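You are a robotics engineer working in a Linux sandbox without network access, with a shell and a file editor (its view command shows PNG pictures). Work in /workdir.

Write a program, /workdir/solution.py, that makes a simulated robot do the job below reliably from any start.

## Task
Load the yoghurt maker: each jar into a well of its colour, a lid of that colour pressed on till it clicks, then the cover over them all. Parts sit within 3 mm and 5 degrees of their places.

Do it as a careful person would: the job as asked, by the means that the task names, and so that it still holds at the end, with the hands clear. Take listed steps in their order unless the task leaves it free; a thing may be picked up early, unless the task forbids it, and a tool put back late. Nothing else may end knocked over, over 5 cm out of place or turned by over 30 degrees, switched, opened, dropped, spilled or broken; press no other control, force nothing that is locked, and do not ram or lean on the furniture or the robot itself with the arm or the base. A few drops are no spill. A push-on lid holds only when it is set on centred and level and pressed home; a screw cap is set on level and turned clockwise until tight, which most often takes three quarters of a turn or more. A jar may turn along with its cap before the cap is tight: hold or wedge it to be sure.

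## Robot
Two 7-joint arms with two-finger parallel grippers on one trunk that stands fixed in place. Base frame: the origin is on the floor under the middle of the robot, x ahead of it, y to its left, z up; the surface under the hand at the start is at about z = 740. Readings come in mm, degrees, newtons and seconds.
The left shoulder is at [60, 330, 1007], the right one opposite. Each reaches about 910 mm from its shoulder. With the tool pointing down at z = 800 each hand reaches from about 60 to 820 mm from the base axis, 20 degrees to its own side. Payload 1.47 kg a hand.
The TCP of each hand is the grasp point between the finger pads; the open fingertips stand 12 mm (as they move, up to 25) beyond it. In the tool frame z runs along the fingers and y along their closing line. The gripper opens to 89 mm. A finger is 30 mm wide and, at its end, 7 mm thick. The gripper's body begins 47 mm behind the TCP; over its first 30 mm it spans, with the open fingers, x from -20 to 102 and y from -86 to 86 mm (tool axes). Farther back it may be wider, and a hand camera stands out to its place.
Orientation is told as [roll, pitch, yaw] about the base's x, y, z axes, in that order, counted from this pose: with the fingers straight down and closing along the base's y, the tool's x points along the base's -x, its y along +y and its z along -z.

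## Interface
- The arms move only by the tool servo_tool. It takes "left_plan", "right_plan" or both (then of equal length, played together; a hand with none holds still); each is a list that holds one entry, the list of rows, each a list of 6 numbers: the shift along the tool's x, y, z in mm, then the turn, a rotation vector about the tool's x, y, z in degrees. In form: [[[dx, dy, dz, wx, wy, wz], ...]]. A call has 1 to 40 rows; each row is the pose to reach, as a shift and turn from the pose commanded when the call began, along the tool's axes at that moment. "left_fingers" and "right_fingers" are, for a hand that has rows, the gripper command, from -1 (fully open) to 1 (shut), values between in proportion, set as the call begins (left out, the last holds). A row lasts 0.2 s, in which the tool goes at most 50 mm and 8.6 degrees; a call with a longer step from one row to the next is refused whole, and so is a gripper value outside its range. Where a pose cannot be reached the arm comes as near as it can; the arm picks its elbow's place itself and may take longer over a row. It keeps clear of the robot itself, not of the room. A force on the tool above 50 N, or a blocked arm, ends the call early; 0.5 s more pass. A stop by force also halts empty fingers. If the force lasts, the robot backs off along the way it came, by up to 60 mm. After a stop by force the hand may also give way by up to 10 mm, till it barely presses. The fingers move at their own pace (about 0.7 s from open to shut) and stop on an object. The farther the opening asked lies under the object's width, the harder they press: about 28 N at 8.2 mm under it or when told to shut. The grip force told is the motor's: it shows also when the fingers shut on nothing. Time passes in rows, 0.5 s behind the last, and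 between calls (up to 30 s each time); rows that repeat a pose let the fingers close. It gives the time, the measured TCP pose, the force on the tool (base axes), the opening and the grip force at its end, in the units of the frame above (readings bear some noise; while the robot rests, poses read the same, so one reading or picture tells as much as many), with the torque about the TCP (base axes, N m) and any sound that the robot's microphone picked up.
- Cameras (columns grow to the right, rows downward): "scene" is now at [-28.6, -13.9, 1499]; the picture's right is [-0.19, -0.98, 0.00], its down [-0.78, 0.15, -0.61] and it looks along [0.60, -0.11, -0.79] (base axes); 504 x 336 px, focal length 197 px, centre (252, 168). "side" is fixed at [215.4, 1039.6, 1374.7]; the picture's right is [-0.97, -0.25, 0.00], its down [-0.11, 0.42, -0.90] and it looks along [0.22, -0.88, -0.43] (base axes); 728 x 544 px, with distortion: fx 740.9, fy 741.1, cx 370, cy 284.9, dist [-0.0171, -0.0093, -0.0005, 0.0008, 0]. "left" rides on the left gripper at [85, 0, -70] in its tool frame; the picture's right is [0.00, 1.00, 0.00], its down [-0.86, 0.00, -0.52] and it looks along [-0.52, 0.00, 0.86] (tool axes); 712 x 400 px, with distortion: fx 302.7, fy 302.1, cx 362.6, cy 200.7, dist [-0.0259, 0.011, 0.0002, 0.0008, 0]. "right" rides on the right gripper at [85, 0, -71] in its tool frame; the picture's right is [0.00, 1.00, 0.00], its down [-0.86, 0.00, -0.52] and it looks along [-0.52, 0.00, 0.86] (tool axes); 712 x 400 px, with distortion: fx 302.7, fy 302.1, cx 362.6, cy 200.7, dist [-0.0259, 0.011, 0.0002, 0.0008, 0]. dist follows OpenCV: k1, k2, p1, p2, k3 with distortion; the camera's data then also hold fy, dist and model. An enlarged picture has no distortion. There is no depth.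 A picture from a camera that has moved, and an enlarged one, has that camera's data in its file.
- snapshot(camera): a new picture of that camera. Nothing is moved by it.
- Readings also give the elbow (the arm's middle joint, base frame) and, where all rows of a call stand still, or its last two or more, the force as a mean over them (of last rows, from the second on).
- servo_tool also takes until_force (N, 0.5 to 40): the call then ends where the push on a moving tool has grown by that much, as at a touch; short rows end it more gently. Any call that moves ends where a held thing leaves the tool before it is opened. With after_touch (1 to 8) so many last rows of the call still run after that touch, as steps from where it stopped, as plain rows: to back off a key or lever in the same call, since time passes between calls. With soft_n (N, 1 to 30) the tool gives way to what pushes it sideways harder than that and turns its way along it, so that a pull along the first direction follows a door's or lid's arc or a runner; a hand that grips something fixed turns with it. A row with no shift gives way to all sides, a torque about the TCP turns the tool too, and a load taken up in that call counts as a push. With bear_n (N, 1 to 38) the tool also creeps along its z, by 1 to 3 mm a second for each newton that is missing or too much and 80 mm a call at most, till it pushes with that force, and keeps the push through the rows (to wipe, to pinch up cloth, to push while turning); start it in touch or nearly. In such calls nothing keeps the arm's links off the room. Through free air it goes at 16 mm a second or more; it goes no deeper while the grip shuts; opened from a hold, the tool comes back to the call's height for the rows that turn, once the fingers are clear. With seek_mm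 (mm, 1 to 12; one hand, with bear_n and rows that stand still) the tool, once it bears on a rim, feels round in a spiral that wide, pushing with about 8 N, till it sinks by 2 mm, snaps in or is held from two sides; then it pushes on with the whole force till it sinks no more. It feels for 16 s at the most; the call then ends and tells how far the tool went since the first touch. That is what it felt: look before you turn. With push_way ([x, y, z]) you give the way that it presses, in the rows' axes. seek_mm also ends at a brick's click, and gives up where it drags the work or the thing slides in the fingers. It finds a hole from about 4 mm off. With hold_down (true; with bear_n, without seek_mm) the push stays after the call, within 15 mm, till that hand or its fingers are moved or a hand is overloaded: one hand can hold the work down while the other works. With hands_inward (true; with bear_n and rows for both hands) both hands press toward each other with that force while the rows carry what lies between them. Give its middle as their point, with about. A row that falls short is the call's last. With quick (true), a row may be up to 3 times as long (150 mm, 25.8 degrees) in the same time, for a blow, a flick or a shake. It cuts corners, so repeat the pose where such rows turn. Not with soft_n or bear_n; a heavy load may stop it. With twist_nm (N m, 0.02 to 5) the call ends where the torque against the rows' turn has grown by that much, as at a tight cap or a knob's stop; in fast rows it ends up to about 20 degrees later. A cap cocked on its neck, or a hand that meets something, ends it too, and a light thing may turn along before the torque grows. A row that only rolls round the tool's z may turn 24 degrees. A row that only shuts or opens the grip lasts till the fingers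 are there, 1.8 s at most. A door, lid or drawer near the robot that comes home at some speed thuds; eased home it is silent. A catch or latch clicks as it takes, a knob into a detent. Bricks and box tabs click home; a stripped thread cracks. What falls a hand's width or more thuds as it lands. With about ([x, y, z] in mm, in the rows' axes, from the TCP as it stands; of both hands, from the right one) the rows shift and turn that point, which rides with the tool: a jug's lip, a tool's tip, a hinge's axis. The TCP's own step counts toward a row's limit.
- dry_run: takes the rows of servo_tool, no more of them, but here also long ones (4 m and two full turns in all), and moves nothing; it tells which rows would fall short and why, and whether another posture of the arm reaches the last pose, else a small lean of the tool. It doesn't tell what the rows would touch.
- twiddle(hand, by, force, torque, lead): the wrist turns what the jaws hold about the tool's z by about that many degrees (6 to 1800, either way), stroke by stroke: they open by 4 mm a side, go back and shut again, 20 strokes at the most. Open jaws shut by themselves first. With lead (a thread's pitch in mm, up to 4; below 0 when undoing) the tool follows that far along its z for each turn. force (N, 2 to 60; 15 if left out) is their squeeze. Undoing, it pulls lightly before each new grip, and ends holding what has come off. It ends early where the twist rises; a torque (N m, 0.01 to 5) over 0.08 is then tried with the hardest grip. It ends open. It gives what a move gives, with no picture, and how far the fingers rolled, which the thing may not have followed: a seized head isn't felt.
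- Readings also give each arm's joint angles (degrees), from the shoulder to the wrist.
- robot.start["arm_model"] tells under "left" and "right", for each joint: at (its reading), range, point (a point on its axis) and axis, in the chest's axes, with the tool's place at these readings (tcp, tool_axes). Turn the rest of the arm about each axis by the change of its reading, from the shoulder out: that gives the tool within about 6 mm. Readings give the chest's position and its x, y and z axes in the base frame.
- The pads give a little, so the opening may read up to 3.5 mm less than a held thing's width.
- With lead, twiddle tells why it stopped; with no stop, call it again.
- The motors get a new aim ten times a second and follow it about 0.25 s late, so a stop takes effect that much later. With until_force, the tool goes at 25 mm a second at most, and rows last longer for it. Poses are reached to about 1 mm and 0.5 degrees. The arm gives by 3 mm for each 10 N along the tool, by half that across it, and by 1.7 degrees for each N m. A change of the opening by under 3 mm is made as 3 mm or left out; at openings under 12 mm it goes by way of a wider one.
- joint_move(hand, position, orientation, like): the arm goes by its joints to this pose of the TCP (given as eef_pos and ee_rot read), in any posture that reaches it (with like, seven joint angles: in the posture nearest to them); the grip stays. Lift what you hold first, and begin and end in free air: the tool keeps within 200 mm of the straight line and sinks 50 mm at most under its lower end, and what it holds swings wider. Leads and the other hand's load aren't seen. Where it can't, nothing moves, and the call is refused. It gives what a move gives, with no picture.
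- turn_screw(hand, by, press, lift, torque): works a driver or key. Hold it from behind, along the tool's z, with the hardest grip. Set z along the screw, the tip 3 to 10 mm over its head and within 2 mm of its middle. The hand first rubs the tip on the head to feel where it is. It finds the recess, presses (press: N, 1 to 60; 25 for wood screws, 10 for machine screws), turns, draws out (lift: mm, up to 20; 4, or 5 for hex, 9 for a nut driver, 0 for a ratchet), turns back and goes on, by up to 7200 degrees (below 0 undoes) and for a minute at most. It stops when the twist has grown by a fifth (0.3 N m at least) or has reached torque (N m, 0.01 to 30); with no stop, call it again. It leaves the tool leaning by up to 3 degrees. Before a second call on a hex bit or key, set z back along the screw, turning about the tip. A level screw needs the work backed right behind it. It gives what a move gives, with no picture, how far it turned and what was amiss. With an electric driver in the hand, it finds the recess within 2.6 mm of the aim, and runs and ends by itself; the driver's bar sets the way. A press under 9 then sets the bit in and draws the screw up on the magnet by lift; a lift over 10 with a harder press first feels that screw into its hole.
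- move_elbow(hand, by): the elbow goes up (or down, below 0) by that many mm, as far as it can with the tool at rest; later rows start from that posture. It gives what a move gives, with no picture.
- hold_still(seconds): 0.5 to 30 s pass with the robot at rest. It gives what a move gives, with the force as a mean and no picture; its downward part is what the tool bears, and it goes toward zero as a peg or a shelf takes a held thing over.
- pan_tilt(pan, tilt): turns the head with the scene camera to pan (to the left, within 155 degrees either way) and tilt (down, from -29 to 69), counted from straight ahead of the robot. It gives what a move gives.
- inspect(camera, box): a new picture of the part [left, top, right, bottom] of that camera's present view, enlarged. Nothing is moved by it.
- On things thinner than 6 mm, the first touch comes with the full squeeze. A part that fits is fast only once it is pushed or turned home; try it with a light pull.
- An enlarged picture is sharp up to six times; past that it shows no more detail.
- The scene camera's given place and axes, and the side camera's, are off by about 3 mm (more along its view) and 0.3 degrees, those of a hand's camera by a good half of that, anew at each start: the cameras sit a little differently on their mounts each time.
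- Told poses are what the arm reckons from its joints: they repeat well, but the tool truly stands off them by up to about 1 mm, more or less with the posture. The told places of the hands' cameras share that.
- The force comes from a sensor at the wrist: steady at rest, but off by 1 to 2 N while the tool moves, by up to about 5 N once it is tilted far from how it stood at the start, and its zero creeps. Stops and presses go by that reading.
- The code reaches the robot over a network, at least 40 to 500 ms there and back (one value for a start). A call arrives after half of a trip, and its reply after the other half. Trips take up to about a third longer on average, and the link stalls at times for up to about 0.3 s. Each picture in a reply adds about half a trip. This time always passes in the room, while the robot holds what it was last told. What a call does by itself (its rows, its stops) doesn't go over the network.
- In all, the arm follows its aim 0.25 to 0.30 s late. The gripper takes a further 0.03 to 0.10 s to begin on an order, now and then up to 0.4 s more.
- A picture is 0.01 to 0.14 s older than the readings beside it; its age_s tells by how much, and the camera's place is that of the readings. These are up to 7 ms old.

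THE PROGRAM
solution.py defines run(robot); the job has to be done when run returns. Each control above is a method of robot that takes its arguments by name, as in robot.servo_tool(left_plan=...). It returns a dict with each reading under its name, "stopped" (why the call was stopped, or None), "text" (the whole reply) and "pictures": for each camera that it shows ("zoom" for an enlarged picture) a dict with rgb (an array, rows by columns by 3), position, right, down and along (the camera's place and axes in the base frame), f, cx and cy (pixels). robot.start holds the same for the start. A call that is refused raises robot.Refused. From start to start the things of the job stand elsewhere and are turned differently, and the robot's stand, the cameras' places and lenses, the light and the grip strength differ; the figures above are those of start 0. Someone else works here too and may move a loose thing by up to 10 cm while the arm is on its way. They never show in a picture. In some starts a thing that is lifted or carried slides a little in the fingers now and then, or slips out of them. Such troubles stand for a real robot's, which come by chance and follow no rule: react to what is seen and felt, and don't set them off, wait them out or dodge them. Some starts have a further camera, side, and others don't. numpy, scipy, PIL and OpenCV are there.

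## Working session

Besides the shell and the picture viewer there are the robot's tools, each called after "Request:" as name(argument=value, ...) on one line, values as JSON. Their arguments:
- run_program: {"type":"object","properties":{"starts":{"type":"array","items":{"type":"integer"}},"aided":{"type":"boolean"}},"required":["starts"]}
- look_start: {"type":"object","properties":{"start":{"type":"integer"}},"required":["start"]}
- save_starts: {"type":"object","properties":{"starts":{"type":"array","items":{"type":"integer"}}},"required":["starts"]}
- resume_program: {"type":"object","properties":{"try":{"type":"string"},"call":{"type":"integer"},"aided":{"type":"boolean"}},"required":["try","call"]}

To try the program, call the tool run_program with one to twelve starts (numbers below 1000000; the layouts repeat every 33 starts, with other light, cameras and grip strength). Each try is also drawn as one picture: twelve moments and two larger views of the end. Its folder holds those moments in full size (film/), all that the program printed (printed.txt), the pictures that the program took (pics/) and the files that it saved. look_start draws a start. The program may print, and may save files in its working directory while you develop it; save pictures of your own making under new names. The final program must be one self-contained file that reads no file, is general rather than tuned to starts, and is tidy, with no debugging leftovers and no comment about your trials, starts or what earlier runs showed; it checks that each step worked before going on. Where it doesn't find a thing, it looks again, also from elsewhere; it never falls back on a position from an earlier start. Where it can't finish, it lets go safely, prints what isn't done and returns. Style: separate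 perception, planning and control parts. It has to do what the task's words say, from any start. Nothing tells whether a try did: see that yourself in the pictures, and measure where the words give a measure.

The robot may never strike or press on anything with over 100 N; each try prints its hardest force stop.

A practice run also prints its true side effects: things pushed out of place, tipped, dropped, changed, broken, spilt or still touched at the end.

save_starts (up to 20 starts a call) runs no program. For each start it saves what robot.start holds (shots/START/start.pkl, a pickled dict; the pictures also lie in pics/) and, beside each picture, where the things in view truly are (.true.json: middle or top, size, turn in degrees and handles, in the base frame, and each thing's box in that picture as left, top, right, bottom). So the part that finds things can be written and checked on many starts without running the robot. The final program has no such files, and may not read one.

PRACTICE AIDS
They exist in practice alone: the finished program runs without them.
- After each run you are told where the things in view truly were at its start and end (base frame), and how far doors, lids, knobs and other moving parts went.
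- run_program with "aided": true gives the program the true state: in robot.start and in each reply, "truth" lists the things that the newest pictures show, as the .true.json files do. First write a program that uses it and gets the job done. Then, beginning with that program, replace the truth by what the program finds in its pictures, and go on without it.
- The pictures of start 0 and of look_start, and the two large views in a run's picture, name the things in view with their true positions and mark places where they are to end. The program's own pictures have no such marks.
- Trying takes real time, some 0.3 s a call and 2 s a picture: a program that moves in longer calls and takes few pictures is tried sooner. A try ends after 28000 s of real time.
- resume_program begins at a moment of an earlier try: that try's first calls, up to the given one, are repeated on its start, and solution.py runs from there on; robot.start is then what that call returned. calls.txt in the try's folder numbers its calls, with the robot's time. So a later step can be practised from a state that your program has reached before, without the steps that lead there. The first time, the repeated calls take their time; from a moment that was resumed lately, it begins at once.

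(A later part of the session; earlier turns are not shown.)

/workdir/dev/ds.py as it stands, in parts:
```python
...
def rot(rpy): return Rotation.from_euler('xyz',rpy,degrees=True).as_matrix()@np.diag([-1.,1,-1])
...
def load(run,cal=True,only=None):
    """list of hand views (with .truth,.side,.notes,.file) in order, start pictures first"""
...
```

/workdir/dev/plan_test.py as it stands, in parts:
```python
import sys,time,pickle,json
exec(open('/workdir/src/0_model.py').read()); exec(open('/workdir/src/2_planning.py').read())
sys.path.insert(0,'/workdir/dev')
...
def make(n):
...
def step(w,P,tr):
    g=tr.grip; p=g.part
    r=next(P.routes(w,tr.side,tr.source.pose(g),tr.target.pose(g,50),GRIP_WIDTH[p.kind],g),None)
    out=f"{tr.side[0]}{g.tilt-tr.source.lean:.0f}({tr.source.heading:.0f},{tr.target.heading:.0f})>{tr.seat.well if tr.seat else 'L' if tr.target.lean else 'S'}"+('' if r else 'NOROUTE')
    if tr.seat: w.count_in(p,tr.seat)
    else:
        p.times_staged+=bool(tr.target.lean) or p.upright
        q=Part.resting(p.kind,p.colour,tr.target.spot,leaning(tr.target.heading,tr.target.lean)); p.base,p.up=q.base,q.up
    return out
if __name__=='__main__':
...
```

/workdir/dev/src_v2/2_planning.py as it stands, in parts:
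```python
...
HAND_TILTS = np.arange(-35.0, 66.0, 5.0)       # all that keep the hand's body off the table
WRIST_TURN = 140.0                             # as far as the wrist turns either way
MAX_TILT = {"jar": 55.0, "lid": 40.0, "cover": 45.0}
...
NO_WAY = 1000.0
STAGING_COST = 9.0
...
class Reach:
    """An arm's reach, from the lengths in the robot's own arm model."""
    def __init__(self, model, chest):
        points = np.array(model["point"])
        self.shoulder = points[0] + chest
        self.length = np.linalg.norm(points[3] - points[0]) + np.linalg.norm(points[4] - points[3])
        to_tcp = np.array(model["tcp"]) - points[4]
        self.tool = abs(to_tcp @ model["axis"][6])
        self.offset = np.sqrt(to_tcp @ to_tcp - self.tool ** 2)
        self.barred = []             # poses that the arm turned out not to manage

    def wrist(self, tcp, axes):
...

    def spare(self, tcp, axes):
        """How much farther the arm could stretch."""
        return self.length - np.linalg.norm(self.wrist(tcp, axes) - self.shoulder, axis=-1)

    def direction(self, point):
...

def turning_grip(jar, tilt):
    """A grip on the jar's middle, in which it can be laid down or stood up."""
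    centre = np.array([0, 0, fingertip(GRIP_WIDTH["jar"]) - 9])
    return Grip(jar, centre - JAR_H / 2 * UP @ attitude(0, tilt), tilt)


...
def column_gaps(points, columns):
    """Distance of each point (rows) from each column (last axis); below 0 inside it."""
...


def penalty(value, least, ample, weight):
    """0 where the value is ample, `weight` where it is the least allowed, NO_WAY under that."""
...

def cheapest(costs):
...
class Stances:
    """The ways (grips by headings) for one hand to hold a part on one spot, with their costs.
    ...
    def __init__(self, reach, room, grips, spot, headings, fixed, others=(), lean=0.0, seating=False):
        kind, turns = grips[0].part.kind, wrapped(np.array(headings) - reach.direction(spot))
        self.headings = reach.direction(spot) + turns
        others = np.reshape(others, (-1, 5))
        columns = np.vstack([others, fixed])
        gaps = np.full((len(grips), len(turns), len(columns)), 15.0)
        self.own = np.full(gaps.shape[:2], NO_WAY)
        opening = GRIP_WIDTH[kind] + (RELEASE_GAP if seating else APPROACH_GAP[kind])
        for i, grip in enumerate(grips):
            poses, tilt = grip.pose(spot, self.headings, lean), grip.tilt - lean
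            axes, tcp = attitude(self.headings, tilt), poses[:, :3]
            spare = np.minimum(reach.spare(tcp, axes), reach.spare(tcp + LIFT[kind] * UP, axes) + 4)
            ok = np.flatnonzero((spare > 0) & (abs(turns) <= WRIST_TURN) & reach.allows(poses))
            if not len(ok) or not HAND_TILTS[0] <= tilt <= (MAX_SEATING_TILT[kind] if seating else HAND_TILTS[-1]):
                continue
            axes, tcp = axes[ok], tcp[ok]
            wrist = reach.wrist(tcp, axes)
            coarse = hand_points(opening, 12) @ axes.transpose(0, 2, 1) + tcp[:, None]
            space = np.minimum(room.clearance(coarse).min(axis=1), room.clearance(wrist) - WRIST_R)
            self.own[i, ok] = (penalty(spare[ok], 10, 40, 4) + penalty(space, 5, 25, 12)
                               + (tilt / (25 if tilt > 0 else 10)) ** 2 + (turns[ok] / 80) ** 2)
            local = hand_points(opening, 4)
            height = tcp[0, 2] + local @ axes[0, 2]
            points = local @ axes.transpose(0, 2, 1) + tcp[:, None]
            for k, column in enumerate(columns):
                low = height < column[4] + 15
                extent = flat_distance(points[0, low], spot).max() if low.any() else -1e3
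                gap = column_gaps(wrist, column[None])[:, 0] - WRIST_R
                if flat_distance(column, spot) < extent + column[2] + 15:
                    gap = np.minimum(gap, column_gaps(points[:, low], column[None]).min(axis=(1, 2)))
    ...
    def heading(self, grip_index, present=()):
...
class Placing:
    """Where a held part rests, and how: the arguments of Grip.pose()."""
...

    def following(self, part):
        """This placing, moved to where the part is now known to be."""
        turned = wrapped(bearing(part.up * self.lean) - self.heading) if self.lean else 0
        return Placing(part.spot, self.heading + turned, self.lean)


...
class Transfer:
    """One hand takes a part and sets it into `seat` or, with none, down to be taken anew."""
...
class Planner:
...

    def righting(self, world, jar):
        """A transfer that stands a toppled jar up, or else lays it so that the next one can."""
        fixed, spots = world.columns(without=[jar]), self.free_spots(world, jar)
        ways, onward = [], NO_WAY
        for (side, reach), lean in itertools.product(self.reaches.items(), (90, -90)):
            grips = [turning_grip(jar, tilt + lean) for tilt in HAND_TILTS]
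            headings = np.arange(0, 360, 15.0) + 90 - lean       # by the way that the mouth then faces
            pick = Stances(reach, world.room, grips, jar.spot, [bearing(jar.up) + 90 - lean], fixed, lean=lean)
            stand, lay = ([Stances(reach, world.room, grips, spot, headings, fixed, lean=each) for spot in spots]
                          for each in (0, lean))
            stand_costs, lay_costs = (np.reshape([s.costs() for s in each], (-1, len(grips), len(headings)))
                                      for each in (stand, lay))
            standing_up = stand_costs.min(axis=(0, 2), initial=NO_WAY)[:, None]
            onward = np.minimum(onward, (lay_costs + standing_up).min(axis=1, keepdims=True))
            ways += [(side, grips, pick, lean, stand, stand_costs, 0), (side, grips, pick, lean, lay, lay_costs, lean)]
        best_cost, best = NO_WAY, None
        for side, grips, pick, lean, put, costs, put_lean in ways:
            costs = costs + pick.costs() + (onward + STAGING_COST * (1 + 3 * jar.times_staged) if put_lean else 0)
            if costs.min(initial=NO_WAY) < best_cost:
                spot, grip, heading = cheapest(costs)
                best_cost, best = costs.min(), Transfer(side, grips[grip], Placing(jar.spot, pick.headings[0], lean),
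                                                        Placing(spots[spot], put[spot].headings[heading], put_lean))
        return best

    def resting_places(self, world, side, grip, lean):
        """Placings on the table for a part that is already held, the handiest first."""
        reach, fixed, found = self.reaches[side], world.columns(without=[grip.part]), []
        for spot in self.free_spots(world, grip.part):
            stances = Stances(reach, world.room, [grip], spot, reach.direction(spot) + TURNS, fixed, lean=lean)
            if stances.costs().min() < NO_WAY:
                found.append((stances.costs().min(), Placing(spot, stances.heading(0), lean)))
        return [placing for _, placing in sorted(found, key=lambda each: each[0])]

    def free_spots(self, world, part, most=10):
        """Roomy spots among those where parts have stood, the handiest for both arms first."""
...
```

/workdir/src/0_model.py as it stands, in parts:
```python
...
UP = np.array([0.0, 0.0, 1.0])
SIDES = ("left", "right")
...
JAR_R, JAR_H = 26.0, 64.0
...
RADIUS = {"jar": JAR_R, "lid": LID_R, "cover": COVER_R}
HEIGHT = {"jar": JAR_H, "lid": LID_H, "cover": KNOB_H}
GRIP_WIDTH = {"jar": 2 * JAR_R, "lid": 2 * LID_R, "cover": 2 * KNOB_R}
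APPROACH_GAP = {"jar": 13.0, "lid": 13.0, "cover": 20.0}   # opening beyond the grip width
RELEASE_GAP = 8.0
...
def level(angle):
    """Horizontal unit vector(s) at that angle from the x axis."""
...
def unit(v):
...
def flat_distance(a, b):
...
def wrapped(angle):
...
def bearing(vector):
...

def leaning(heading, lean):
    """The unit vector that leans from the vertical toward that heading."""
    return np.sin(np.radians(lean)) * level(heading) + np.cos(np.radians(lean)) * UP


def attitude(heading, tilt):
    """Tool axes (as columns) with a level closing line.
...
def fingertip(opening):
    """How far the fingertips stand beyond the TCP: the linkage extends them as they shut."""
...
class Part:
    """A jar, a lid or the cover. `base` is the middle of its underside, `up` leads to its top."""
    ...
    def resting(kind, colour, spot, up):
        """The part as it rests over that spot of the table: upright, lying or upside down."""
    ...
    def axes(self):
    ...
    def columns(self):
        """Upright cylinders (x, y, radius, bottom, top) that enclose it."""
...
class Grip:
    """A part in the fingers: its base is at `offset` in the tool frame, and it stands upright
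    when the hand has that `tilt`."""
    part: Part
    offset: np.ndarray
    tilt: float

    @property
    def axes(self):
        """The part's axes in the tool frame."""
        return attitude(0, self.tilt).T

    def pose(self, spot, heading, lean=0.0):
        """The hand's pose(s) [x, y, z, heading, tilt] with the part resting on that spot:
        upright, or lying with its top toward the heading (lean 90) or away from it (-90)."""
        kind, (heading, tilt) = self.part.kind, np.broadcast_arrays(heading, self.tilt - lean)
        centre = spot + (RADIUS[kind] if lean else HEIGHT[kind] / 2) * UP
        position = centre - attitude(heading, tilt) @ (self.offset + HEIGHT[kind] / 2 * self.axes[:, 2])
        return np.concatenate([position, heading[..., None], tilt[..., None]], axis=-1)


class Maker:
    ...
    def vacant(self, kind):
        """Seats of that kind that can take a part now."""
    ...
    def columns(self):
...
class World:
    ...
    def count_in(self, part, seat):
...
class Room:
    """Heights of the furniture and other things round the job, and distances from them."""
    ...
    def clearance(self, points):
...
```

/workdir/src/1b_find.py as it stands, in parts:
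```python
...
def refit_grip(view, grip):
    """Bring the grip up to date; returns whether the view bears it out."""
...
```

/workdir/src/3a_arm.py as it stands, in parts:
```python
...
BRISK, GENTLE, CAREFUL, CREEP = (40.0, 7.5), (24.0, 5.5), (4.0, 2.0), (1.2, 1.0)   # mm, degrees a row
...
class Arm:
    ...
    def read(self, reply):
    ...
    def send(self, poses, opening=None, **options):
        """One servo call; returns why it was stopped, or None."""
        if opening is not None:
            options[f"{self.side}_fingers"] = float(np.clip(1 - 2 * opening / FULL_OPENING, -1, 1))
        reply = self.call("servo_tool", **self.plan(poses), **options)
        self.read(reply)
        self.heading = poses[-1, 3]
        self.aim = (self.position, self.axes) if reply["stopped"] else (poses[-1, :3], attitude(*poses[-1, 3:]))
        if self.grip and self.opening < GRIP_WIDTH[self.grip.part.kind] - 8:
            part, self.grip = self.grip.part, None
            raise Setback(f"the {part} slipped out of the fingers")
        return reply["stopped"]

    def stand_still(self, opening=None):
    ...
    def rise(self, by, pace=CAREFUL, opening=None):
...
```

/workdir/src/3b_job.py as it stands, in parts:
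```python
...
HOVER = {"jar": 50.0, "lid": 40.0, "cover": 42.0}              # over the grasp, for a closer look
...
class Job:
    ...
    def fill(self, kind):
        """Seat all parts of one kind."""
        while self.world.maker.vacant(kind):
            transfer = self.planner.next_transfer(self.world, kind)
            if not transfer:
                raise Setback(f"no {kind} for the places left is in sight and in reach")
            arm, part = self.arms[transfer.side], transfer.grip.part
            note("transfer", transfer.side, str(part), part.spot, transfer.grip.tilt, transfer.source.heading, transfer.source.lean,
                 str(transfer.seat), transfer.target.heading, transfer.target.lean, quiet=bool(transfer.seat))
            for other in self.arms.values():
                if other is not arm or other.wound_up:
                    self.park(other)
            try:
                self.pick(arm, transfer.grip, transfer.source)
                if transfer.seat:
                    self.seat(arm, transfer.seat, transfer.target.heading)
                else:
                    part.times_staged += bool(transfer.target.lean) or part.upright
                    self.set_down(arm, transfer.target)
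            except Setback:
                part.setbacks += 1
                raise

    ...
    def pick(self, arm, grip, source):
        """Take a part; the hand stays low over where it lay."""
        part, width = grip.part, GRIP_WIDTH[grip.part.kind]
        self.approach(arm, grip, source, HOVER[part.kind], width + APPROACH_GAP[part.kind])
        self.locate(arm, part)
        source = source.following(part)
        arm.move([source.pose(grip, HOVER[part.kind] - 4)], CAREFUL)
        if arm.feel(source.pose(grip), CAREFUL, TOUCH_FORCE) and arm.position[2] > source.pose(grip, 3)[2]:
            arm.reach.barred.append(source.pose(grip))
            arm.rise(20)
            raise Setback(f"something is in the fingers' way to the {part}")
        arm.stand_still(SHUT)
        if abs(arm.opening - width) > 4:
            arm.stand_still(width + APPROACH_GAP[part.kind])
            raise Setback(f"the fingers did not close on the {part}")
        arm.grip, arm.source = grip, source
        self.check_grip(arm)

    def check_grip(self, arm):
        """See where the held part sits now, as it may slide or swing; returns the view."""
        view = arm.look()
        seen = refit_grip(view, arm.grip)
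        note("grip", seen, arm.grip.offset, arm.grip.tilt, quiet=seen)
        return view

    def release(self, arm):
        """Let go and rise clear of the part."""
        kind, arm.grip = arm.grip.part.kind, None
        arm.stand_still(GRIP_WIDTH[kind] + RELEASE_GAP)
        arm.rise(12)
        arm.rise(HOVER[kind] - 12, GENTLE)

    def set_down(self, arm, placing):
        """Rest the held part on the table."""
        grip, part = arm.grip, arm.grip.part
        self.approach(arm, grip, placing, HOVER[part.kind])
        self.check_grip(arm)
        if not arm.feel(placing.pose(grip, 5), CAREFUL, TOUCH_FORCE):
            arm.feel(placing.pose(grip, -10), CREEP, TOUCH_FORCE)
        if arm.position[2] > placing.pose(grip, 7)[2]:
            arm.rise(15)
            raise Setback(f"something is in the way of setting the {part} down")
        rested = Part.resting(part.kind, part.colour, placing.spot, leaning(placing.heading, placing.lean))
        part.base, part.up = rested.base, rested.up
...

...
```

View /workdir/dev/t.png

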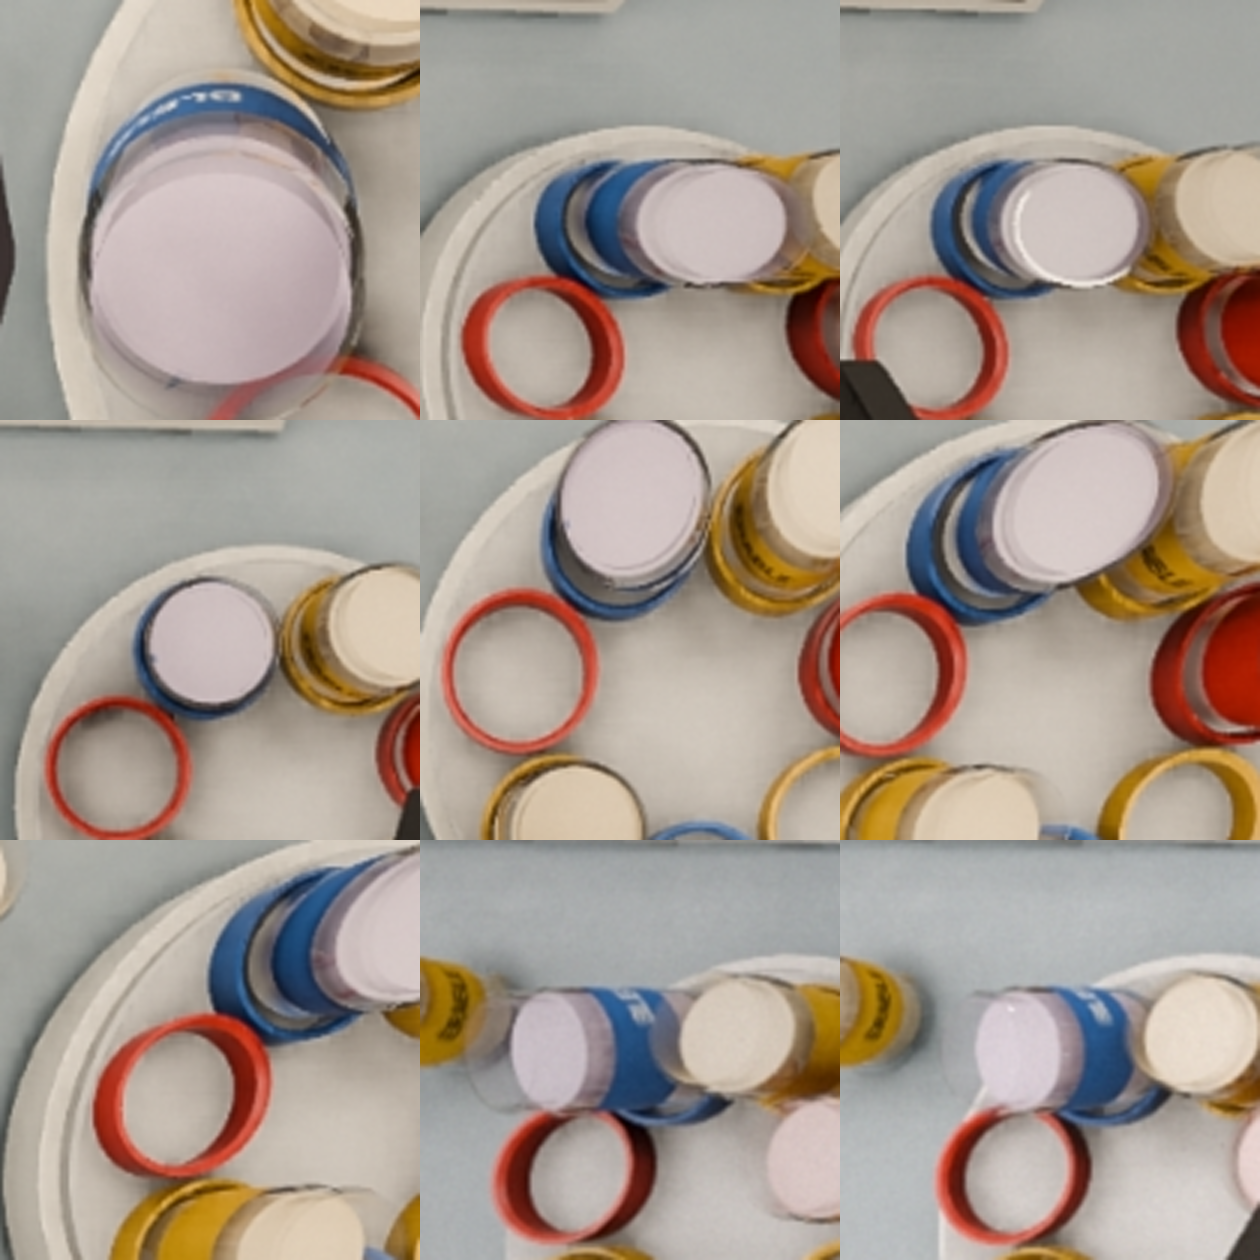

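```bash
cd /workdir && python3 dev/slip.py runs/019* 2>&1 | grep -v "None None" | cut -c1-200 | awk '/^runs/{c=0} c++<4'; n=$(grep -n "transfer.*None" dev/l49.txt | head -1 | cut -d: -f1); sed -n "$n,+42p" dev/l49.txt | grep -v "dry every" | cut -c1-220
```

```text
runs/019_start38 Setback: the blue jar slipped out of the fingers
   224.3 [784.9, 173.0, 792.6] 51.7 27.8 [([789.0, 176.0, 772.0], 0, 89.0)] []
   226.8 [784.3, 172.9, 887.4] 0.0 16.3 [([795.0, 174.0, 772.0], 0, 100.0)] ['stopped in row 5 (left hand): the held thing left the tool; the commanded pose is now the measured one']
   231.3 [359.9, 419.7, 1077.4] 0.0 17.2 [([795.0, 174.0, 772.0], 0, 100.0)] []
runs/019_start38 Setback: the red jar slipped out of the fingers
   284.1 [821.7, 17.8, 792.4] 51.1 28.0 [([827.0, 16.0, 772.0], 0, 80.0)] []
   286.8 [822.4, 17.2, 898.7] 0.0 16.0 [([746.0, 32.0, 766.0], 90, 79.0)] ['stopped in row 6 (left hand): the held thing left the tool; the commanded pose is now the measured one']
   291.7 [360.1, 420.2, 1076.6] 0.0 16.8 [([746.0, 32.0, 766.0], 90, 79.0)] []
runs/019_start39 Setback: the blue jar slipped out of the fingers
   63.3 [664.1, 80.8, 791.6] 51.7 27.9 [([667.0, 82.0, 772.0], 0, 39.0)] []
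   65.3 [664.3, 79.4, 880.3] 0.0 16.8 [([733.0, 79.0, 766.0], 90, -130.0)] ['stopped in row 5 (right hand): the held thing left the tool; the commanded pose is now the measured one']
   70.2 [360.3, -420.0, 1076.1] 0.0 17.1 [([733.0, 79.0, 765.0], 90, -130.0)] []
runs/019_start39 Setback: the blue jar slipped out of the fingers
   421.5 [776.3, 228.4, 790.8] 52.0 27.7 [([779.0, 228.0, 772.0], 0, -124.0)] []
   423.7 [776.6, 228.9, 890.6] 0.0 17.2 [([761.0, 229.0, 772.0], 0, -129.0)] ['stopped in row 6 (left hand): the held thing left the tool; the commanded pose is now the measured one']
   428.0 [359.7, 420.2, 1076.9] 0.0 17.6 [([761.0, 229.0, 772.0], 0, -129.0)] []
runs/019_start49 Setback: the yellow jar slipped out of the fingers
   360.2 [546.9, 124.4, 791.5] 51.1 28.0 [([547.0, 124.0, 772.0], 0, -10.0)] []
   363.6 [545.9, 123.7, 910.2] 0.0 17.6 [([547.0, 201.0, 766.0], 90, 16.0)] ['stopped in row 7 (right hand): the held thing left the tool; the commanded pose is now the measured one']
   368.5 [360.1, -420.8, 1077.7] 0.0 18.1 [([555.0, 203.0, 766.0], 90, 16.0)] []
   note transfer left yellow jar [553.9 203.  740.2] 65.0 106.52 90 None -15.0 0
200 servo l 17 {'left_fingers': -0.46} t 424.8 [553.1 209.7 828.3] [  0.3 -25.  -73.5] F [-0.5 -0.3  0.4] o 64.8 g 0.1 
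201 snapshot left 239_left.png
   note part red lid 0.99 79 [2.4 0.8 1. ]
   note part yellow jar 0.75 54 [1.9 0.7 0.8]
202 servo l 3 {} t 426.9 [553.9 207.6 825.5] [  0.3 -25.1 -73.6] F [-0.4 -0.3  0.4] o 64.8 g 0.0 
203 servo l 14 {'until_force': 6.0} t 430.6 [553.5 207.9 779.5] [  0.3 -25.1 -73.6] F [-0.3 -0.4  0.3] o 64.8 g 0.0 
204 servo l 4 {'left_fingers': 1.0} t 432.8 [553.5 207.8 779.7] [  0.2 -25.1 -73.7] F [-0.4 -0.3  0.3] o 51.1 g 27.7 
205 snapshot left 243_left.png
   note gripfit 0.88 15
   note grip False [-29.    0.   26.9] 65.0
207 servo l 5 {} t 435.9 [553.4 208.2 826.7] [  0.2 -25.  -73.7] F [-0.5 -0.1 -1.4] o 51.1 g 28.4 
208 servo l 27 {} t 442.2 [508.7 208.4 828.1] [ -0.6  61.8 168.8] F [-0.5 -0.4 -1.7] o 51.1 g 28.3 
209 servo l 3 {} t 445.5 [506.3 209.2 827.6] [ -0.8  65.1 164.3] F [-0.8 -0.2 -1.6] o 51.1 g 27.3 
210 snapshot left 249_left.png
   note gripfit 1.0 17
   note grip True [-29.3  -0.2  28.3] 65.0
211 servo l 13 {'until_force': 6.0} t 448.3 [507.7 210.1 808.7] [  0.5  64.6 165.4] F [-0.7 -0.2 -1.4] o 51.1 g 27.9 
212 servo l 15 {'until_force': 6.0} t 451.0 [508.4 210.3 801.8] [  0.5  64.  165.5] F [-0.7 -0.1 -1.4] o 51.1 g 27.8 
213 servo l 6 {} t 453.1 [508.7 210.3 816.6] [  0.5  64.1 165.4] F [-0.7 -0.1 -1.4] o 51.1 g 27.9 
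214 servo l 4 {} t 454.9 [508.7 210.3 816.6] [  0.5  64.1 165.4] F [-0.7 -0.1 -1.5] o 51.1 g 27.4 
215 servo l 11 {} t 456.8 [507.5 209.7 801.7] [ -0.7  63.9 164.4] F [-0.5  0.  -1.3] o 51.1 g 27.5 
   note Setback: the left arm fell short of its goal
217 servo l 4 {} t 459.0 [507.9 209.3 825.1] [  0.6  63.9 165.5] F [-0.7 -0.3 -1.7] o 51.1 g 27.5 
218 servo l 27 {} t 465.4 [552.7 209.5 829.8] [ -0.2 -21.7 -78. ] F [-0.4 -0.3 -1.2] o 51.1 g 28.2 
219 servo l 3 {} t 466.9 [554.7 210.  830. ] [ -0.1 -25.3 -73.9] F [-0.6 -0.2 -1. ] o 51.1 g 28.0 
220 snapshot left 259_left.png
   note gripfit 1.0 17
   note grip True [-29.4   0.   28.4] 65.0
221 servo l 14 {'until_force': 6.0} t 471.2 [553.  210.2 785.3] [  0.2 -24.8 -74. ] F [-0.4 -0.3 -1.3] o 51.1 g 27.6 
222 servo l 15 {'until_force': 6.0} t 474.1 [553.  209.9 779.5] [  0.2 -25.  -74. ] F [ 0.  -0.3  0.7] o 51.1 g 27.9 stopped in row 10 (left hand): the force on the tool changed by as muc
223 servo l 4 {'left_fingers': -0.35} t 475.8 [552.9 209.9 779.5] [  0.2 -25.  -74. ] F [-0.5 -0.2  0.4] o 60.4 g 0.0 
224 servo l 6 {} t 477.9 [553.  209.9 791.5] [ -0.2 -24.8 -73.8] F [-0.6  0.1  0.4] o 60.4 g 0.1 
225 servo l 4 {} t 479.6 [553.2 210.1 829.5] [ -0.2 -24.8 -73.8] F [-0.7  0.2  0.3] o 60.4 g 0.0 
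226 servo l 20 {} t 484.6 [ 359.5  418.2 1078.4] [  -0.5   -0.1 -179.8] F [-0.2 -0.3  0.1] o 60.4 g 0.0 
227 joint l 0 {'hand': 'left', 'position': [359.5, 418.2, 1078.4], 'orientation': [-0.5, -0.1, -179.8], 'like': [0.0, -30.0, 0.0, 130.0, 0.0, 85.0, 0.0]} t 489.1 [ 359.6  418.3 1078.8] [  -0.3    0.1 -179.8] F [-0.5 -0.1
228 servo l 10 {'left_fingers': -1.0} t 491.9 [ 620.2  299.1 1073.7] [  0.   39.7 180. ] F [-0.8 -0.2  0.1] o 88.3 g 0.1 
229 snapshot left 269_left.png
230 servo l 5 {'left_fingers': -1.0} t 494.5 [ 620.1  189.6 1073.2] [ -0.1  39.7 180. ] F [-1.  0.  0.] o 88.3 g 0.1 
231 snapshot left 271_left.png
```

```bash
cd /workdir && python3 - <<'EOF'
import pickle,numpy as np
L=pickle.load(open('runs/019_start49/log.pkl','rb')); ci=0
for n,k,r in L:
    if n not in('note','start'):
        ci+=1
        if 206<=ci<=216 and n!='snapshot':
            print(ci,n,r.get('left_joint angles'),r.get('left_elbow'),[l for l in r['text'].splitlines() if not l.startswith(('left_','right_','time','chest','head'))])
EOF
grep -n "Setback\|transfer" dev/l49.txt | sed -n 8,30p | cut -c1-150
```

```text
206 dry_run None None ['every row is in reach']
207 servo_tool [1.6, 14.8, 6.5, 127.2, 40.0, 33.8, 81.2] [185.1, 320.9, 1277.1] ["left joints allow a turn about the tool's z of: [330.0, -100.0]"]
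208 servo_tool [12.9, 4.7, 4.1, 151.9, -170.6, 38.6, 175.1] [133.2, 309.1, 1294.9] ["left joints allow a turn about the tool's z of: [350.0, 0.0]"]
209 servo_tool [-79.1, 54.2, 76.6, 155.5, -173.2, 48.4, 118.7] [156.9, 561.2, 1168.0] ["left joints allow a turn about the tool's z of: [330.0, -120.0]"]
211 servo_tool [-87.2, 85.1, 68.7, 154.8, -175.4, 51.7, 87.4] [123.0, 621.1, 1013.0] ['left hand out of reach, approached as far as the arm can: row 6 (row 6: joint 5 at its end (1 is at the shoulder); short by 5.0 mm and 0.0 degrees)', "left joints allow a turn about the tool's z of: [280.0, -120.0]"]
212 servo_tool [-87.0, 86.2, 67.7, 154.2, -175.8, 51.7, 86.5] [124.0, 620.8, 1007.0] ['left hand out of reach, approached as far as the arm can: row 9 (row 9: joint 5 at its end (1 is at the shoulder); short by 3.0 mm and 1.0 degrees)', "left joints allow a turn about the tool's z of: [270.0, -120.0]"]
213 servo_tool [-87.8, 85.4, 70.4, 155.2, -172.6, 51.8, 85.5] [121.1, 621.0, 1012.8] ["left joints allow a turn about the tool's z of: [320.0, -120.0]"]
214 servo_tool [-87.8, 85.4, 70.4, 155.2, -172.6, 51.8, 85.5] [121.1, 621.0, 1012.8] ["left joints allow a turn about the tool's z of: [320.0, -120.0]"]
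215 servo_tool [-85.1, 82.0, 68.5, 154.4, -175.6, 52.0, 90.6] [133.1, 617.9, 1029.1] ['left hand out of reach, approached as far as the arm can: row 5 (row 5: joint 5 at its end (1 is at the shoulder); short by 3.0 mm and 1.0 degrees)', "left joints allow a turn about the tool's z of: [280.0, -120.0]"]
216 dry_run None None ['every row is in reach']
297:   note Setback: the yellow jar slipped out of the fingers
324:   note transfer left yellow jar [553.9 203.  740.2] 65.0 106.52 90 None -15.0 0
348:   note Setback: the left arm fell short of its goal
388:   note transfer left yellow jar [552.2 204.6 740.2] 65.0 106.04 90 None -15.0 0
412:   note Setback: the left arm fell short of its goal
452:   note transfer left yellow jar [550.6 205.4 740.3] 65.0 105.97 90 None -15.0 0
476:   note Setback: the left arm fell short of its goal
516:   note transfer left yellow jar [549.6 204.2 740.3] 65.0 106.03 90 None -15.0 0
540:   note Setback: the left arm fell short of its goal
```

```bash
cd /workdir && python3 - <<'EOF'
def sub(f, a, b):
    s=open(f).read(); assert s.count(a)==1, (f, a, s.count(a)); open(f,'w').write(s.replace(a,b))
sub('src/2_planning.py', '''        self.length = np.linalg.norm(points[3] - points[0]) + np.linalg.norm(points[4] - points[3])
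''', '''        self.upper_arm, self.forearm = np.linalg.norm(points[[3, 4]] - points[[0, 3]], axis=1)
''')
sub('src/2_planning.py', '''        return self.length - np.linalg.norm(self.wrist(tcp, axes) - self.shoulder, axis=-1)
''', '''        return self.upper_arm + self.forearm - np.linalg.norm(self.wrist(tcp, axes) - self.shoulder, axis=-1)

    def bend(self, tcp, axes):
        """The sine of the wrist's bend downward or sideways, with the elbow up. Near 0 the
        wrist has to spin round, and may run into its ends."""
        out = self.wrist(tcp, axes) - self.shoulder
        span, ahead = np.linalg.norm(out, axis=-1, keepdims=True), unit(out * (1, 1, 0))
        cosine = (self.forearm ** 2 + span ** 2 - self.upper_arm ** 2) / (2 * self.forearm * span)
        slope = np.arcsin(out[..., 2:] / span) - np.arccos(np.clip(cosine, -1, 1))
        under, aside = np.sin(slope) * ahead - np.cos(slope) * UP, np.cross(UP, ahead)
        return np.hypot(np.maximum((axes[..., 2] * under).sum(axis=-1), 0), (axes[..., 2] * aside).sum(axis=-1))
''')
EOF
cat > dev/t21.py <<'EOF'
exec(open('/workdir/dev/ds.py').read())
rows=[]
for run in sys.argv[1:]:
    L=pickle.load(open(run+'/log.pkl','rb')); R={s:Reach(L[0][2]['arm_model'][s],np.array(L[0][2]['chest position'])) for s in SIDES}
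    for n,k,r in L:
        if n=='servo_tool':
            s='left' if 'left_plan' in k else 'right'; p=np.array(r[s+'_eef_pos']); A=rot(r[s+'_ee_rot']); j=r[s+'_joint angles']
            rows.append([R[s].bend(p,A),np.degrees(np.arctan2(A[2,0],-A[2,2])),flat_distance(p,R[s].shoulder),*j,'approached as far' in r['text'],int(run.split('start')[1])])
rows=np.array(rows); print(R['left'].upper_arm,R['left'].forearm,R['left'].tool,R['left'].offset)
for a,b in zip((0,.1,.2,.3,.4,.5,.6,.8),(.1,.2,.3,.4,.5,.6,.8,1.01)):
    m=rows[(rows[:,0]>=a)&(rows[:,0]<b)]
    if len(m): print(a,len(m),'tilt',m[:,1].min().round(),m[:,1].max().round(),'|j5|max',abs(m[:,7]).max(),'j6min',m[:,8].min(),'|j7|',abs(m[:,9]).max(),'|j1|',abs(m[:,3]).max(),'short',m[:,10].sum(), set(m[m[:,10]>0,11]))
np.set_printoptions(precision=1)
print(rows[(rows[:,1]>50)][::5])
EOF
python3 dev/t21.py runs/016* runs/017* runs/019*
```

```text
297.6910814922073 351.1275124509613 246.79597 76.04379785202143
0 87 tilt 25.0 65.0 |j5|max 176.1 j6min -62.7 |j7| 175.8 |j1| 89.8 short 12.0 {np.float64(49.0)}
0.1 16 tilt 25.0 35.0 |j5|max 101.2 j6min -5.6 |j7| 97.4 |j1| 120.6 short 0.0 set()
0.2 24 tilt 20.0 35.0 |j5|max 85.7 j6min -0.7 |j7| 58.8 |j1| 116.9 short 0.0 set()
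0.3 30 tilt 15.0 65.0 |j5|max 81.6 j6min -3.7 |j7| 58.6 |j1| 115.3 short 0.0 set()
0.4 94 tilt 5.0 65.0 |j5|max 74.2 j6min -3.6 |j7| 50.4 |j1| 131.2 short 0.0 set()
0.5 270 tilt -0.0 40.0 |j5|max 91.2 j6min 13.0 |j7| 53.1 |j1| 128.3 short 0.0 set()
0.6 1266 tilt -25.0 65.0 |j5|max 139.4 j6min 22.4 |j7| 158.0 |j1| 152.5 short 0.0 set()
0.8 5306 tilt -25.0 40.0 |j5|max 92.7 j6min 39.8 |j7| 129.2 |j1| 171.0 short 0.0 set()
[[   0.6   65.2  388.3  133.   -36.9  -92.7  167.1 -132.4   84.2  145.2    0.    50. ]
 [   0.    64.9  610.3   25.3   44.   -15.8  130.3   -6.3  -58.8   12.8    0.    38. ]
 [   0.4   65.3  834.5   86.3   83.3  -56.5   66.8   22.7   -3.6   44.5    0.    39. ]
 [   0.4   64.9  834.6   86.    82.8  -55.7   66.8   22.4   -3.6   44.1    0.    39. ]
 [   0.    64.1  464.4  -87.8   85.4   70.4  155.2 -172.6   51.8   85.5    0.    49. ]
 [   0.    65.3  460.9  -77.1   47.1   77.3  155.7 -173.9   48.   126.8    0.    49. ]
 [   0.    64.   463.7  -80.1   69.8   70.   154.1 -175.9   51.3  104.6    1.    49. ]
 [   0.    64.2  464.7  -84.4   80.2   68.8  154.1 -176.    51.2   93.3    1.    49. ]
 [   0.    61.8  463.4   20.6    4.5   -3.4  152.1 -170.5   38.6  175.4    0.    49. ]
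 [   0.    64.4  463.6  -83.8   74.    72.9  155.4 -172.7   51.    98.1    0.    49. ]]
```

```bash
cd /workdir && python3 - <<'EOF'
def sub(f, a, b):
    s=open(f).read(); assert s.count(a)==1, (f, a, s.count(a)); open(f,'w').write(s.replace(a,b))
P='src/2_planning.py'; M='src/0_model.py'; J='src/3b_job.py'; A='src/3a_arm.py'; F='src/1b_find.py'
sub(P, '''        """The sine of the wrist's bend downward or sideways, with the elbow up. Near 0 the
        wrist has to spin round, and may run into its ends."""
''', '''        """The sines of the wrist's bend downward and sideways, added, with the elbow up.
        Well below 0 the wrist has to spin round, and runs into its ends."""
''')
sub(P, '''        return np.hypot(np.maximum((axes[..., 2] * under).sum(axis=-1), 0), (axes[..., 2] * aside).sum(axis=-1))
''', '''        return (axes[..., 2] * under).sum(axis=-1) + abs((axes[..., 2] * aside).sum(axis=-1))
''')
sub(P, '''                               + (tilt / (25 if tilt > 0 else 10)) ** 2 + (turns[ok] / 80) ** 2)
''', '''                               + penalty(reach.bend(tcp, axes), -0.25, 0.15, 6)
                               + (tilt / (25 if tilt > 0 else 10)) ** 2 + (turns[ok] / 80) ** 2)
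''')
sub(P, '''        opening = GRIP_WIDTH[kind] + (RELEASE_GAP if seating else APPROACH_GAP[kind])
''', '''        opening = grips[0].width + (RELEASE_GAP if seating else APPROACH_GAP[kind])
''')
sub(P, '''def turning_grip(jar, tilt):
    """A grip on the jar's middle, in which it can be laid down or stood up."""
    centre = np.array([0, 0, fingertip(GRIP_WIDTH["jar"]) - 9])
    return Grip(jar, centre - JAR_H / 2 * UP @ attitude(0, tilt), tilt)
''', '''def middle_grip(jar, tilt, by_ends):
    """A grip on the jar's middle, for taking it while it lies."""
    grip = Grip(jar, np.zeros(3), tilt, by_ends)
    grip.offset = np.array([0, 0, fingertip(grip.width) - 9]) - JAR_H / 2 * grip.axes[:, 2]
    return grip
''')
sub(P, '''    def following(self, part):
        """This placing, moved to where the part is now known to be."""
        turned = wrapped(bearing(part.up * self.lean) - self.heading) if self.lean else 0
        return Placing(part.spot, self.heading + turned, self.lean)
''', '''    def up(self, grip):
        """The way from the part's underside to its top."""
        return attitude(*self.pose(grip)[3:]) @ grip.axes[:, 2]

    def following(self, grip):
        """This placing, moved to where the part is now known to be."""
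        turned = wrapped(bearing(grip.part.up) - bearing(self.up(grip))) if grip.part.lying else 0
        return Placing(grip.part.spot, self.heading + turned, self.lean)
''')
s=open(P).read(); a=s.index('    def righting('); b=s.index('    def resting_places(')
s=s[:a]+'''    def righting(self, world, jar):
        """A transfer that stands a toppled jar up, or else lays it so that the next one can."""
        fixed, spots = world.columns(without=[jar]), self.free_spots(world, jar)
        ways, onward = [], NO_WAY        # the cost of standing it up, by spot and by the way that it lies
        for (side, reach), (turn, lean, by_ends) in itertools.product(self.reaches.items(), LYING_HOLDS):
            grips = [middle_grip(jar, tilt + lean, by_ends) for tilt in HAND_TILTS]
            pick = Stances(reach, world.room, grips, jar.spot, [bearing(jar.up) + turn], fixed, lean=lean)
            if by_ends and pick.costs().min() >= NO_WAY:
                continue
            for put_lean in (0,) if by_ends else (0, lean):
                put = [Stances(reach, world.room, grips, spot, LYING_WAYS + turn, fixed, lean=put_lean) for spot in spots]
                costs = np.reshape([each.costs() for each in put], (-1, len(grips), len(LYING_WAYS)))
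                ways.append((side, grips, Placing(jar.spot, pick.headings[0], lean), put, put_lean, costs + pick.costs()))
                if put_lean:
                    onward = np.minimum(onward, (costs + standing_up).min(axis=1, keepdims=True))
                standing_up = costs.min(axis=(0, 2), initial=NO_WAY)[:, None]
        best_cost, best = NO_WAY, None
        for side, grips, source, put, put_lean, costs in ways:
            if put_lean or grips[0].by_ends:
                costs = costs + onward + STAGING_COST * (1 + 3 * jar.times_staged + grips[0].by_ends ** 2)
            if costs.min(initial=NO_WAY) < best_cost:
                spot, grip, way = cheapest(costs)
                target = Placing(spots[spot], put[spot].headings[way], put_lean)
                best_cost, best = costs.min(), Transfer(side, grips[grip], source, target)
        return best

'''+s[b:]
open(P,'w').write(s)
sub(P, '''WRIST_TURN = 140.0 ''', '''LYING_WAYS = np.arange(0.0, 360.0, 15.0)       # that a lying jar's mouth may face
LYING_HOLDS = [(0, 90, 0), (180, -90, 0), (90, 0, 1), (-90, 0, -1)]   # heading from that way, lean, by_ends
WRIST_TURN = 140.0 ''')
sub(M, '''    when the hand has that `tilt`."""
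    part: Part
    offset: np.ndarray
    tilt: float

    @property
    def axes(self):
        """The part's axes in the tool frame."""
        return attitude(0, self.tilt).T
''', '''    when the hand has that `tilt`. A jar held `by_ends` lies instead, with its top toward the
    tool's y (1) or away from it (-1)."""
    part: Part
    offset: np.ndarray
    tilt: float
    by_ends: int = 0

    @property
    def width(self):
        return JAR_H if self.by_ends else GRIP_WIDTH[self.part.kind]

    @property
    def axes(self):
        """The part's axes in the tool frame."""
        return attitude(0, self.tilt).T @ Rotation.from_euler("x", 90 * self.by_ends, degrees=True).as_matrix()
''')
sub(M, '''        """The hand's pose(s) [x, y, z, heading, tilt] with the part resting on that spot:
        upright, or lying with its top toward the heading (lean 90) or away from it (-90)."""
''', '''        """The hand's pose(s) [x, y, z, heading, tilt] with the part resting on that spot; a
        lean of 90 lays it with its top toward the heading, one of -90 away from it."""
''')
sub(M, '(RADIUS[kind] if lean else HEIGHT[kind] / 2)', '(RADIUS[kind] if lean or self.by_ends else HEIGHT[kind] / 2)')
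sub(M, '''def leaning(heading, lean):
    """The unit vector that leans from the vertical toward that heading."""
    return np.sin(np.radians(lean)) * level(heading) + np.cos(np.radians(lean)) * UP


''', '')
sub(A, 'self.opening < GRIP_WIDTH[self.grip.part.kind] - 8', 'self.opening < self.grip.width - 8')
sub(J, 'part, width = grip.part, GRIP_WIDTH[grip.part.kind]', 'part, width = grip.part, grip.width')
sub(J, 'source = source.following(part)', 'source = source.following(grip)')
sub(J, '''        kind, arm.grip = arm.grip.part.kind, None
        arm.stand_still(GRIP_WIDTH[kind] + RELEASE_GAP)
        arm.rise(12)
        arm.rise(HOVER[kind] - 12, GENTLE)
''', '''        grip, arm.grip = arm.grip, None
        arm.stand_still(grip.width + RELEASE_GAP)
        arm.rise(12)
        arm.rise(HOVER[grip.part.kind] - 12, GENTLE)
''')
sub(J, 'leaning(placing.heading, placing.lean))', 'placing.up(grip))')
sub(J, '''                    part.times_staged += bool(transfer.target.lean) or part.upright
                    self.set_down(arm, transfer.target)
''', '''                    was_lying = part.lying
                    self.set_down(arm, transfer.target)
                    part.times_staged = 0 if was_lying and part.upright else part.times_staged + 1
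''')
sub(J, '''        seen = refit_grip(view, arm.grip)
''', '''        seen = not arm.grip.by_ends and refit_grip(view, arm.grip)
''')
T='dev/plan_test.py'
sub(T, '''        p.times_staged+=bool(tr.target.lean) or p.upright
        q=Part.resting(p.kind,p.colour,tr.target.spot,leaning(tr.target.heading,tr.target.lean)); p.base,p.up=q.base,q.up
''', '''        was=p.lying
        q=Part.resting(p.kind,p.colour,tr.target.spot,tr.target.up(g)); p.base,p.up=q.base,q.up
        p.times_staged=0 if was and p.upright else p.times_staged+1
''')
sub(T, "'L' if tr.target.lean else 'S'", "'E' if g.by_ends else 'L' if tr.target.lean else 'S'")
sub(T, "GRIP_WIDTH[p.kind],g)", "g.width,g)")
EOF
cat > dev/right_test.py <<'EOF'
import sys
sys.path.insert(0,'/workdir/dev')
from plan_test import *
def why(w,P,p):
    fixed=w.columns(without=[p]); out=[]
    free=Room((0,0),50.,np.zeros((3,3)),740.); far=np.array([[0,0,1,0,1.]])
    for name,room,cols in(('reach',free,far),('room',w.room,far),('things',free,fixed),('both',w.room,fixed)):
        c=min(Stances(r,room,[middle_grip(p,t+lean,e) for t in HAND_TILTS],p.spot,[bearing(p.up)+turn],cols,lean=lean).costs().min() for r in P.reaches.values() for turn,lean,e in LYING_HOLDS)
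        if c>=NO_WAY: return name
    return 'onward'
for n in map(int,sys.argv[2:]):
  out=[]
  for k in range(3):
    rng=np.random.default_rng([int(sys.argv[1]),n,k])
    w,P=make(n); jars=[p for p in w.loose if p.kind=='jar']; rng.shuffle(jars); gone=rng.integers(0,7)
    for p in jars[1:1+gone]: w.count_in(p,[s for s in w.maker.vacant('jar') if s.colour==p.colour][0])
    p=jars[0]; a=rng.uniform(0,360); d=level(rng.uniform(0,360)); far=rng.uniform(40,130)
    q=None
    for s in np.arange(0,far,3):      # rolls till it meets something
        t=Part.resting('jar',p.colour,p.spot+s*d,level(a))
        ends=np.array([t.spot+e*level(a) for e in (-10,0,10)])
        ok=column_gaps(ends,w.columns(without=[p])).min()>28 and w.room.clearance(ends+26*UP).min()>28
        if ok: q=t
        elif q: break
    if not q: continue
    p.base,p.up=q.base,q.up; g=column_gaps(q.spot,np.array(w.maker.columns())).min(); out.append(f'[{p.spot[0]:.0f},{p.spot[1]:.0f} a{a:.0f} g{g:.0f}]')
    while p.lying:
        tr=P.righting(w,p)
        others=[q for q in w.loose if q.kind=='jar' and q is not p]
        if tr is None and others:
            for q in others: w.count_in(q,[s for s in w.maker.vacant('jar') if s.colour==q.colour][0])
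            out.append('o'); continue
        if tr is None: out.append('STUCK:'+why(w,P,p)); break
        out.append(step(w,P,tr))
  print(n,' '.join(out),flush=True)
EOF
time (timeout 560 python3 dev/right_test.py 1 $(seq 0 16) > dev/a.txt & timeout 560 python3 dev/right_test.py 1 $(seq 17 32) > dev/b.txt; wait); cat dev/a.txt dev/b.txt; cat dev/a.txt dev/b.txt | grep -o "STUCK:[a-z]*" | sort | uniq -c;  cat dev/a.txt dev/b.txt | grep -o '\[' | wc -l
```

```text
0 [610,72 a298 g108] r-25(-62,-0)>S [405,212 a117 g286] l65(-63,-15)>S [445,96 a323 g165] l-25(-37,-45)>S
1 [570,167 a289 g146] o l-25(-71,-60)>S [685,120 a250 g99] l15(-20,-45)>E r65(45,60)>S [379,295 a135 g342] l65(-45,-30)>S
2 [472,153 a296 g263] r0(26,45)>E l-25(-45,0)>S [709,-53 a8 g34] o l55(-82,-75)>E r-25(15,0)>S [771,129 a66 g226] l30(-24,-90)>E l-25(0,0)>S
3 [289,98 a35 g325] r-25(35,15)>S [383,76 a345 g253] l15(-15,-45)>L l-25(-45,0)>S [501,11 a354 g145] l-25(-6,-0)>S
4 [660,80 a301 g70] l0(-59,-30)>L l-25(-30,15)>S [600,193 a230 g166] l0(-40,30)>E l-25(-60,-45)>S [480,150 a120 g142] l65(-60,-15)>S
5 [629,17 a19 g112] r0(19,45)>L l-25(45,0)>S [683,-1 a278 g77] r-25(-82,60)>S [775,82 a197 g158] l20(17,-75)>L l65(-75,-45)>S
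6 [743,172 a353 g152] l5(-7,-15)>L l-25(-15,15)>S [750,48 a198 g37] STUCK:things [574,197 a244 g188] l-25(-116,-30)>S
7 [751,168 a314 g264] l25(44,30)>E l-25(-60,-60)>S [590,-92 a199 g32] l0(-71,-15)>E l-25(-105,15)>S [750,33 a37 g132] r45(37,105)>L l65(-75,-60)>S
8 [574,148 a257 g224] o r65(77,0)>S [493,127 a327 g228] l-25(-33,-15)>S [469,-70 a61 g82] r-25(61,0)>S
9 [693,175 a320 g198] l0(-40,-15)>L l-25(-15,15)>S [783,-24 a81 g37] o STUCK:things [660,161 a229 g183] l-25(-131,-45)>S
10 [671,47 a107 g122] l0(-73,-90)>L l65(-90,-30)>S [537,72 a79 g155] r0(79,45)>L r-25(45,15)>S [753,-15 a15 g100] r20(15,0)>L r-25(0,30)>S
11 [534,61 a224 g198] r-5(44,0)>L l65(-0,-30)>S [656,157 a118 g280] o STUCK:room [639,159 a230 g281] o l65(50,-45)>S
12 [760,-8 a103 g37] l65(-77,-15)>S [821,19 a118 g94] r40(28,15)>E l-25(105,-45)>S [579,244 a269 g279] r65(89,105)>S
13 [797,89 a252 g73] l20(-18,-60)>E l65(30,-15)>S [870,221 a53 g223] o STUCK:room [723,234 a53 g206] o l10(53,-30)>L l-25(-30,15)>S
14 [467,226 a151 g247] l0(-29,-45)>L l65(-45,-0)>S [493,123 a311 g144] l-25(-49,-45)>S [675,176 a256 g165] l-5(-14,-15)>E r65(75,75)>S
15 [560,-55 a262 g70] r-25(-98,15)>S [750,-17 a74 g81] r25(74,90)>L l-30(90,0)>S [763,-30 a156 g74] r65(-24,75)>S
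16 [594,433 a154 g386] l65(-26,30)>S [407,289 a129 g304] l65(-51,-15)>S [599,182 a14 g136] l0(14,-0)>L l-25(-0,-15)>S
17 [412,-122 a9 g152] r5(9,30)>L r-25(30,-0)>S [462,103 a123 g286] r-25(123,-0)>S [409,-39 a83 g204] r-25(83,-0)>S
18 [654,308 a312 g281] l40(42,-75)>E l65(15,-30)>S [469,196 a151 g210] r-25(151,15)>S [647,306 a252 g278] l-25(-108,-45)>S
19 [569,115 a195 g78] r0(15,-15)>L l65(-15,-45)>S [652,242 a327 g212] l-25(-33,-60)>S [440,133 a319 g137] l-25(-41,-60)>S
20 [797,54 a70 g84] l25(-20,30)>E l65(-60,-15)>S [754,66 a108 g88] l15(-72,15)>L l65(15,-75)>S [748,181 a318 g202] o l5(-42,-15)>L l-25(-15,-45)>S
21 [589,149 a135 g203] r5(45,105)>E l65(15,-60)>S [688,82 a159 g108] l0(-21,-120)>L l-25(60,-45)>S [685,165 a260 g190] l-25(-100,15)>S
22 [550,10 a50 g84] l0(-40,-60)>E r-25(30,30)>S [506,-3 a172 g83] r65(-8,45)>S [536,91 a99 g166] r-5(99,30)>L r-25(30,30)>S
23 [642,169 a110 g259] l0(-70,-60)>L l65(-60,-15)>S [648,157 a299 g247] l-25(-61,-60)>S [679,-44 a252 g44] r0(72,-0)>L l65(-0,-30)>S
24 [682,136 a303 g158] l0(33,-15)>E l-25(-105,0)>S [592,232 a283 g264] l-25(-77,-60)>S [707,264 a195 g287] STUCK:room
25 [638,211 a279 g143] l10(-81,-75)>L l-25(-75,30)>S [731,102 a245 g39] o l5(65,15)>L l65(15,-15)>S [710,234 a232 g164] l-25(-128,15)>S
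26 [766,121 a157 g221] l25(-23,15)>L l65(15,-30)>S [719,210 a324 g292] o STUCK:room [766,176 a166 g272] o STUCK:room
27 [747,191 a57 g135] l15(57,-45)>L l-25(-45,-45)>S [698,212 a235 g137] l15(-125,-75)>L l-25(-75,0)>S [764,166 a184 g122] l60(4,-15)>S
28 [650,212 a167 g298] l-20(-103,-15)>E r65(75,30)>S [610,178 a239 g260] l-10(-121,15)>L r-25(15,30)>S [668,204 a279 g293] l-15(-81,-30)>L l-25(-30,-30)>S
29 [492,103 a74 g162] l65(-106,-15)>S [487,140 a200 g196] l65(20,-15)>S [520,194 a112 g234] l0(-68,15)>L l65(15,-30)>S
30 [828,93 a105 g89] l35(15,-75)>E r-25(15,-30)>S [873,255 a257 g255] o STUCK:room [696,157 a170 g131] l0(-100,-15)>E l-25(-105,-30)>S
31 [747,-4 a34 g145] o r20(34,-0)>L l-25(0,-0)>S [692,-102 a176 g33] r0(86,30)>E l65(-60,-30)>S [517,187 a93 g324] l65(-87,-30)>S
32 [615,249 a328 g325] l0(-32,-30)>L l-25(-30,15)>S [697,57 a95 g130] l0(-85,-60)>L l65(-60,-15)>S [550,-12 a245 g102] r0(65,15)>L l65(15,-15)>S
      6 STUCK:room
      2 STUCK:things
99
real	8m9.211s
user	15m33.091s
sys	0m13.626s
```

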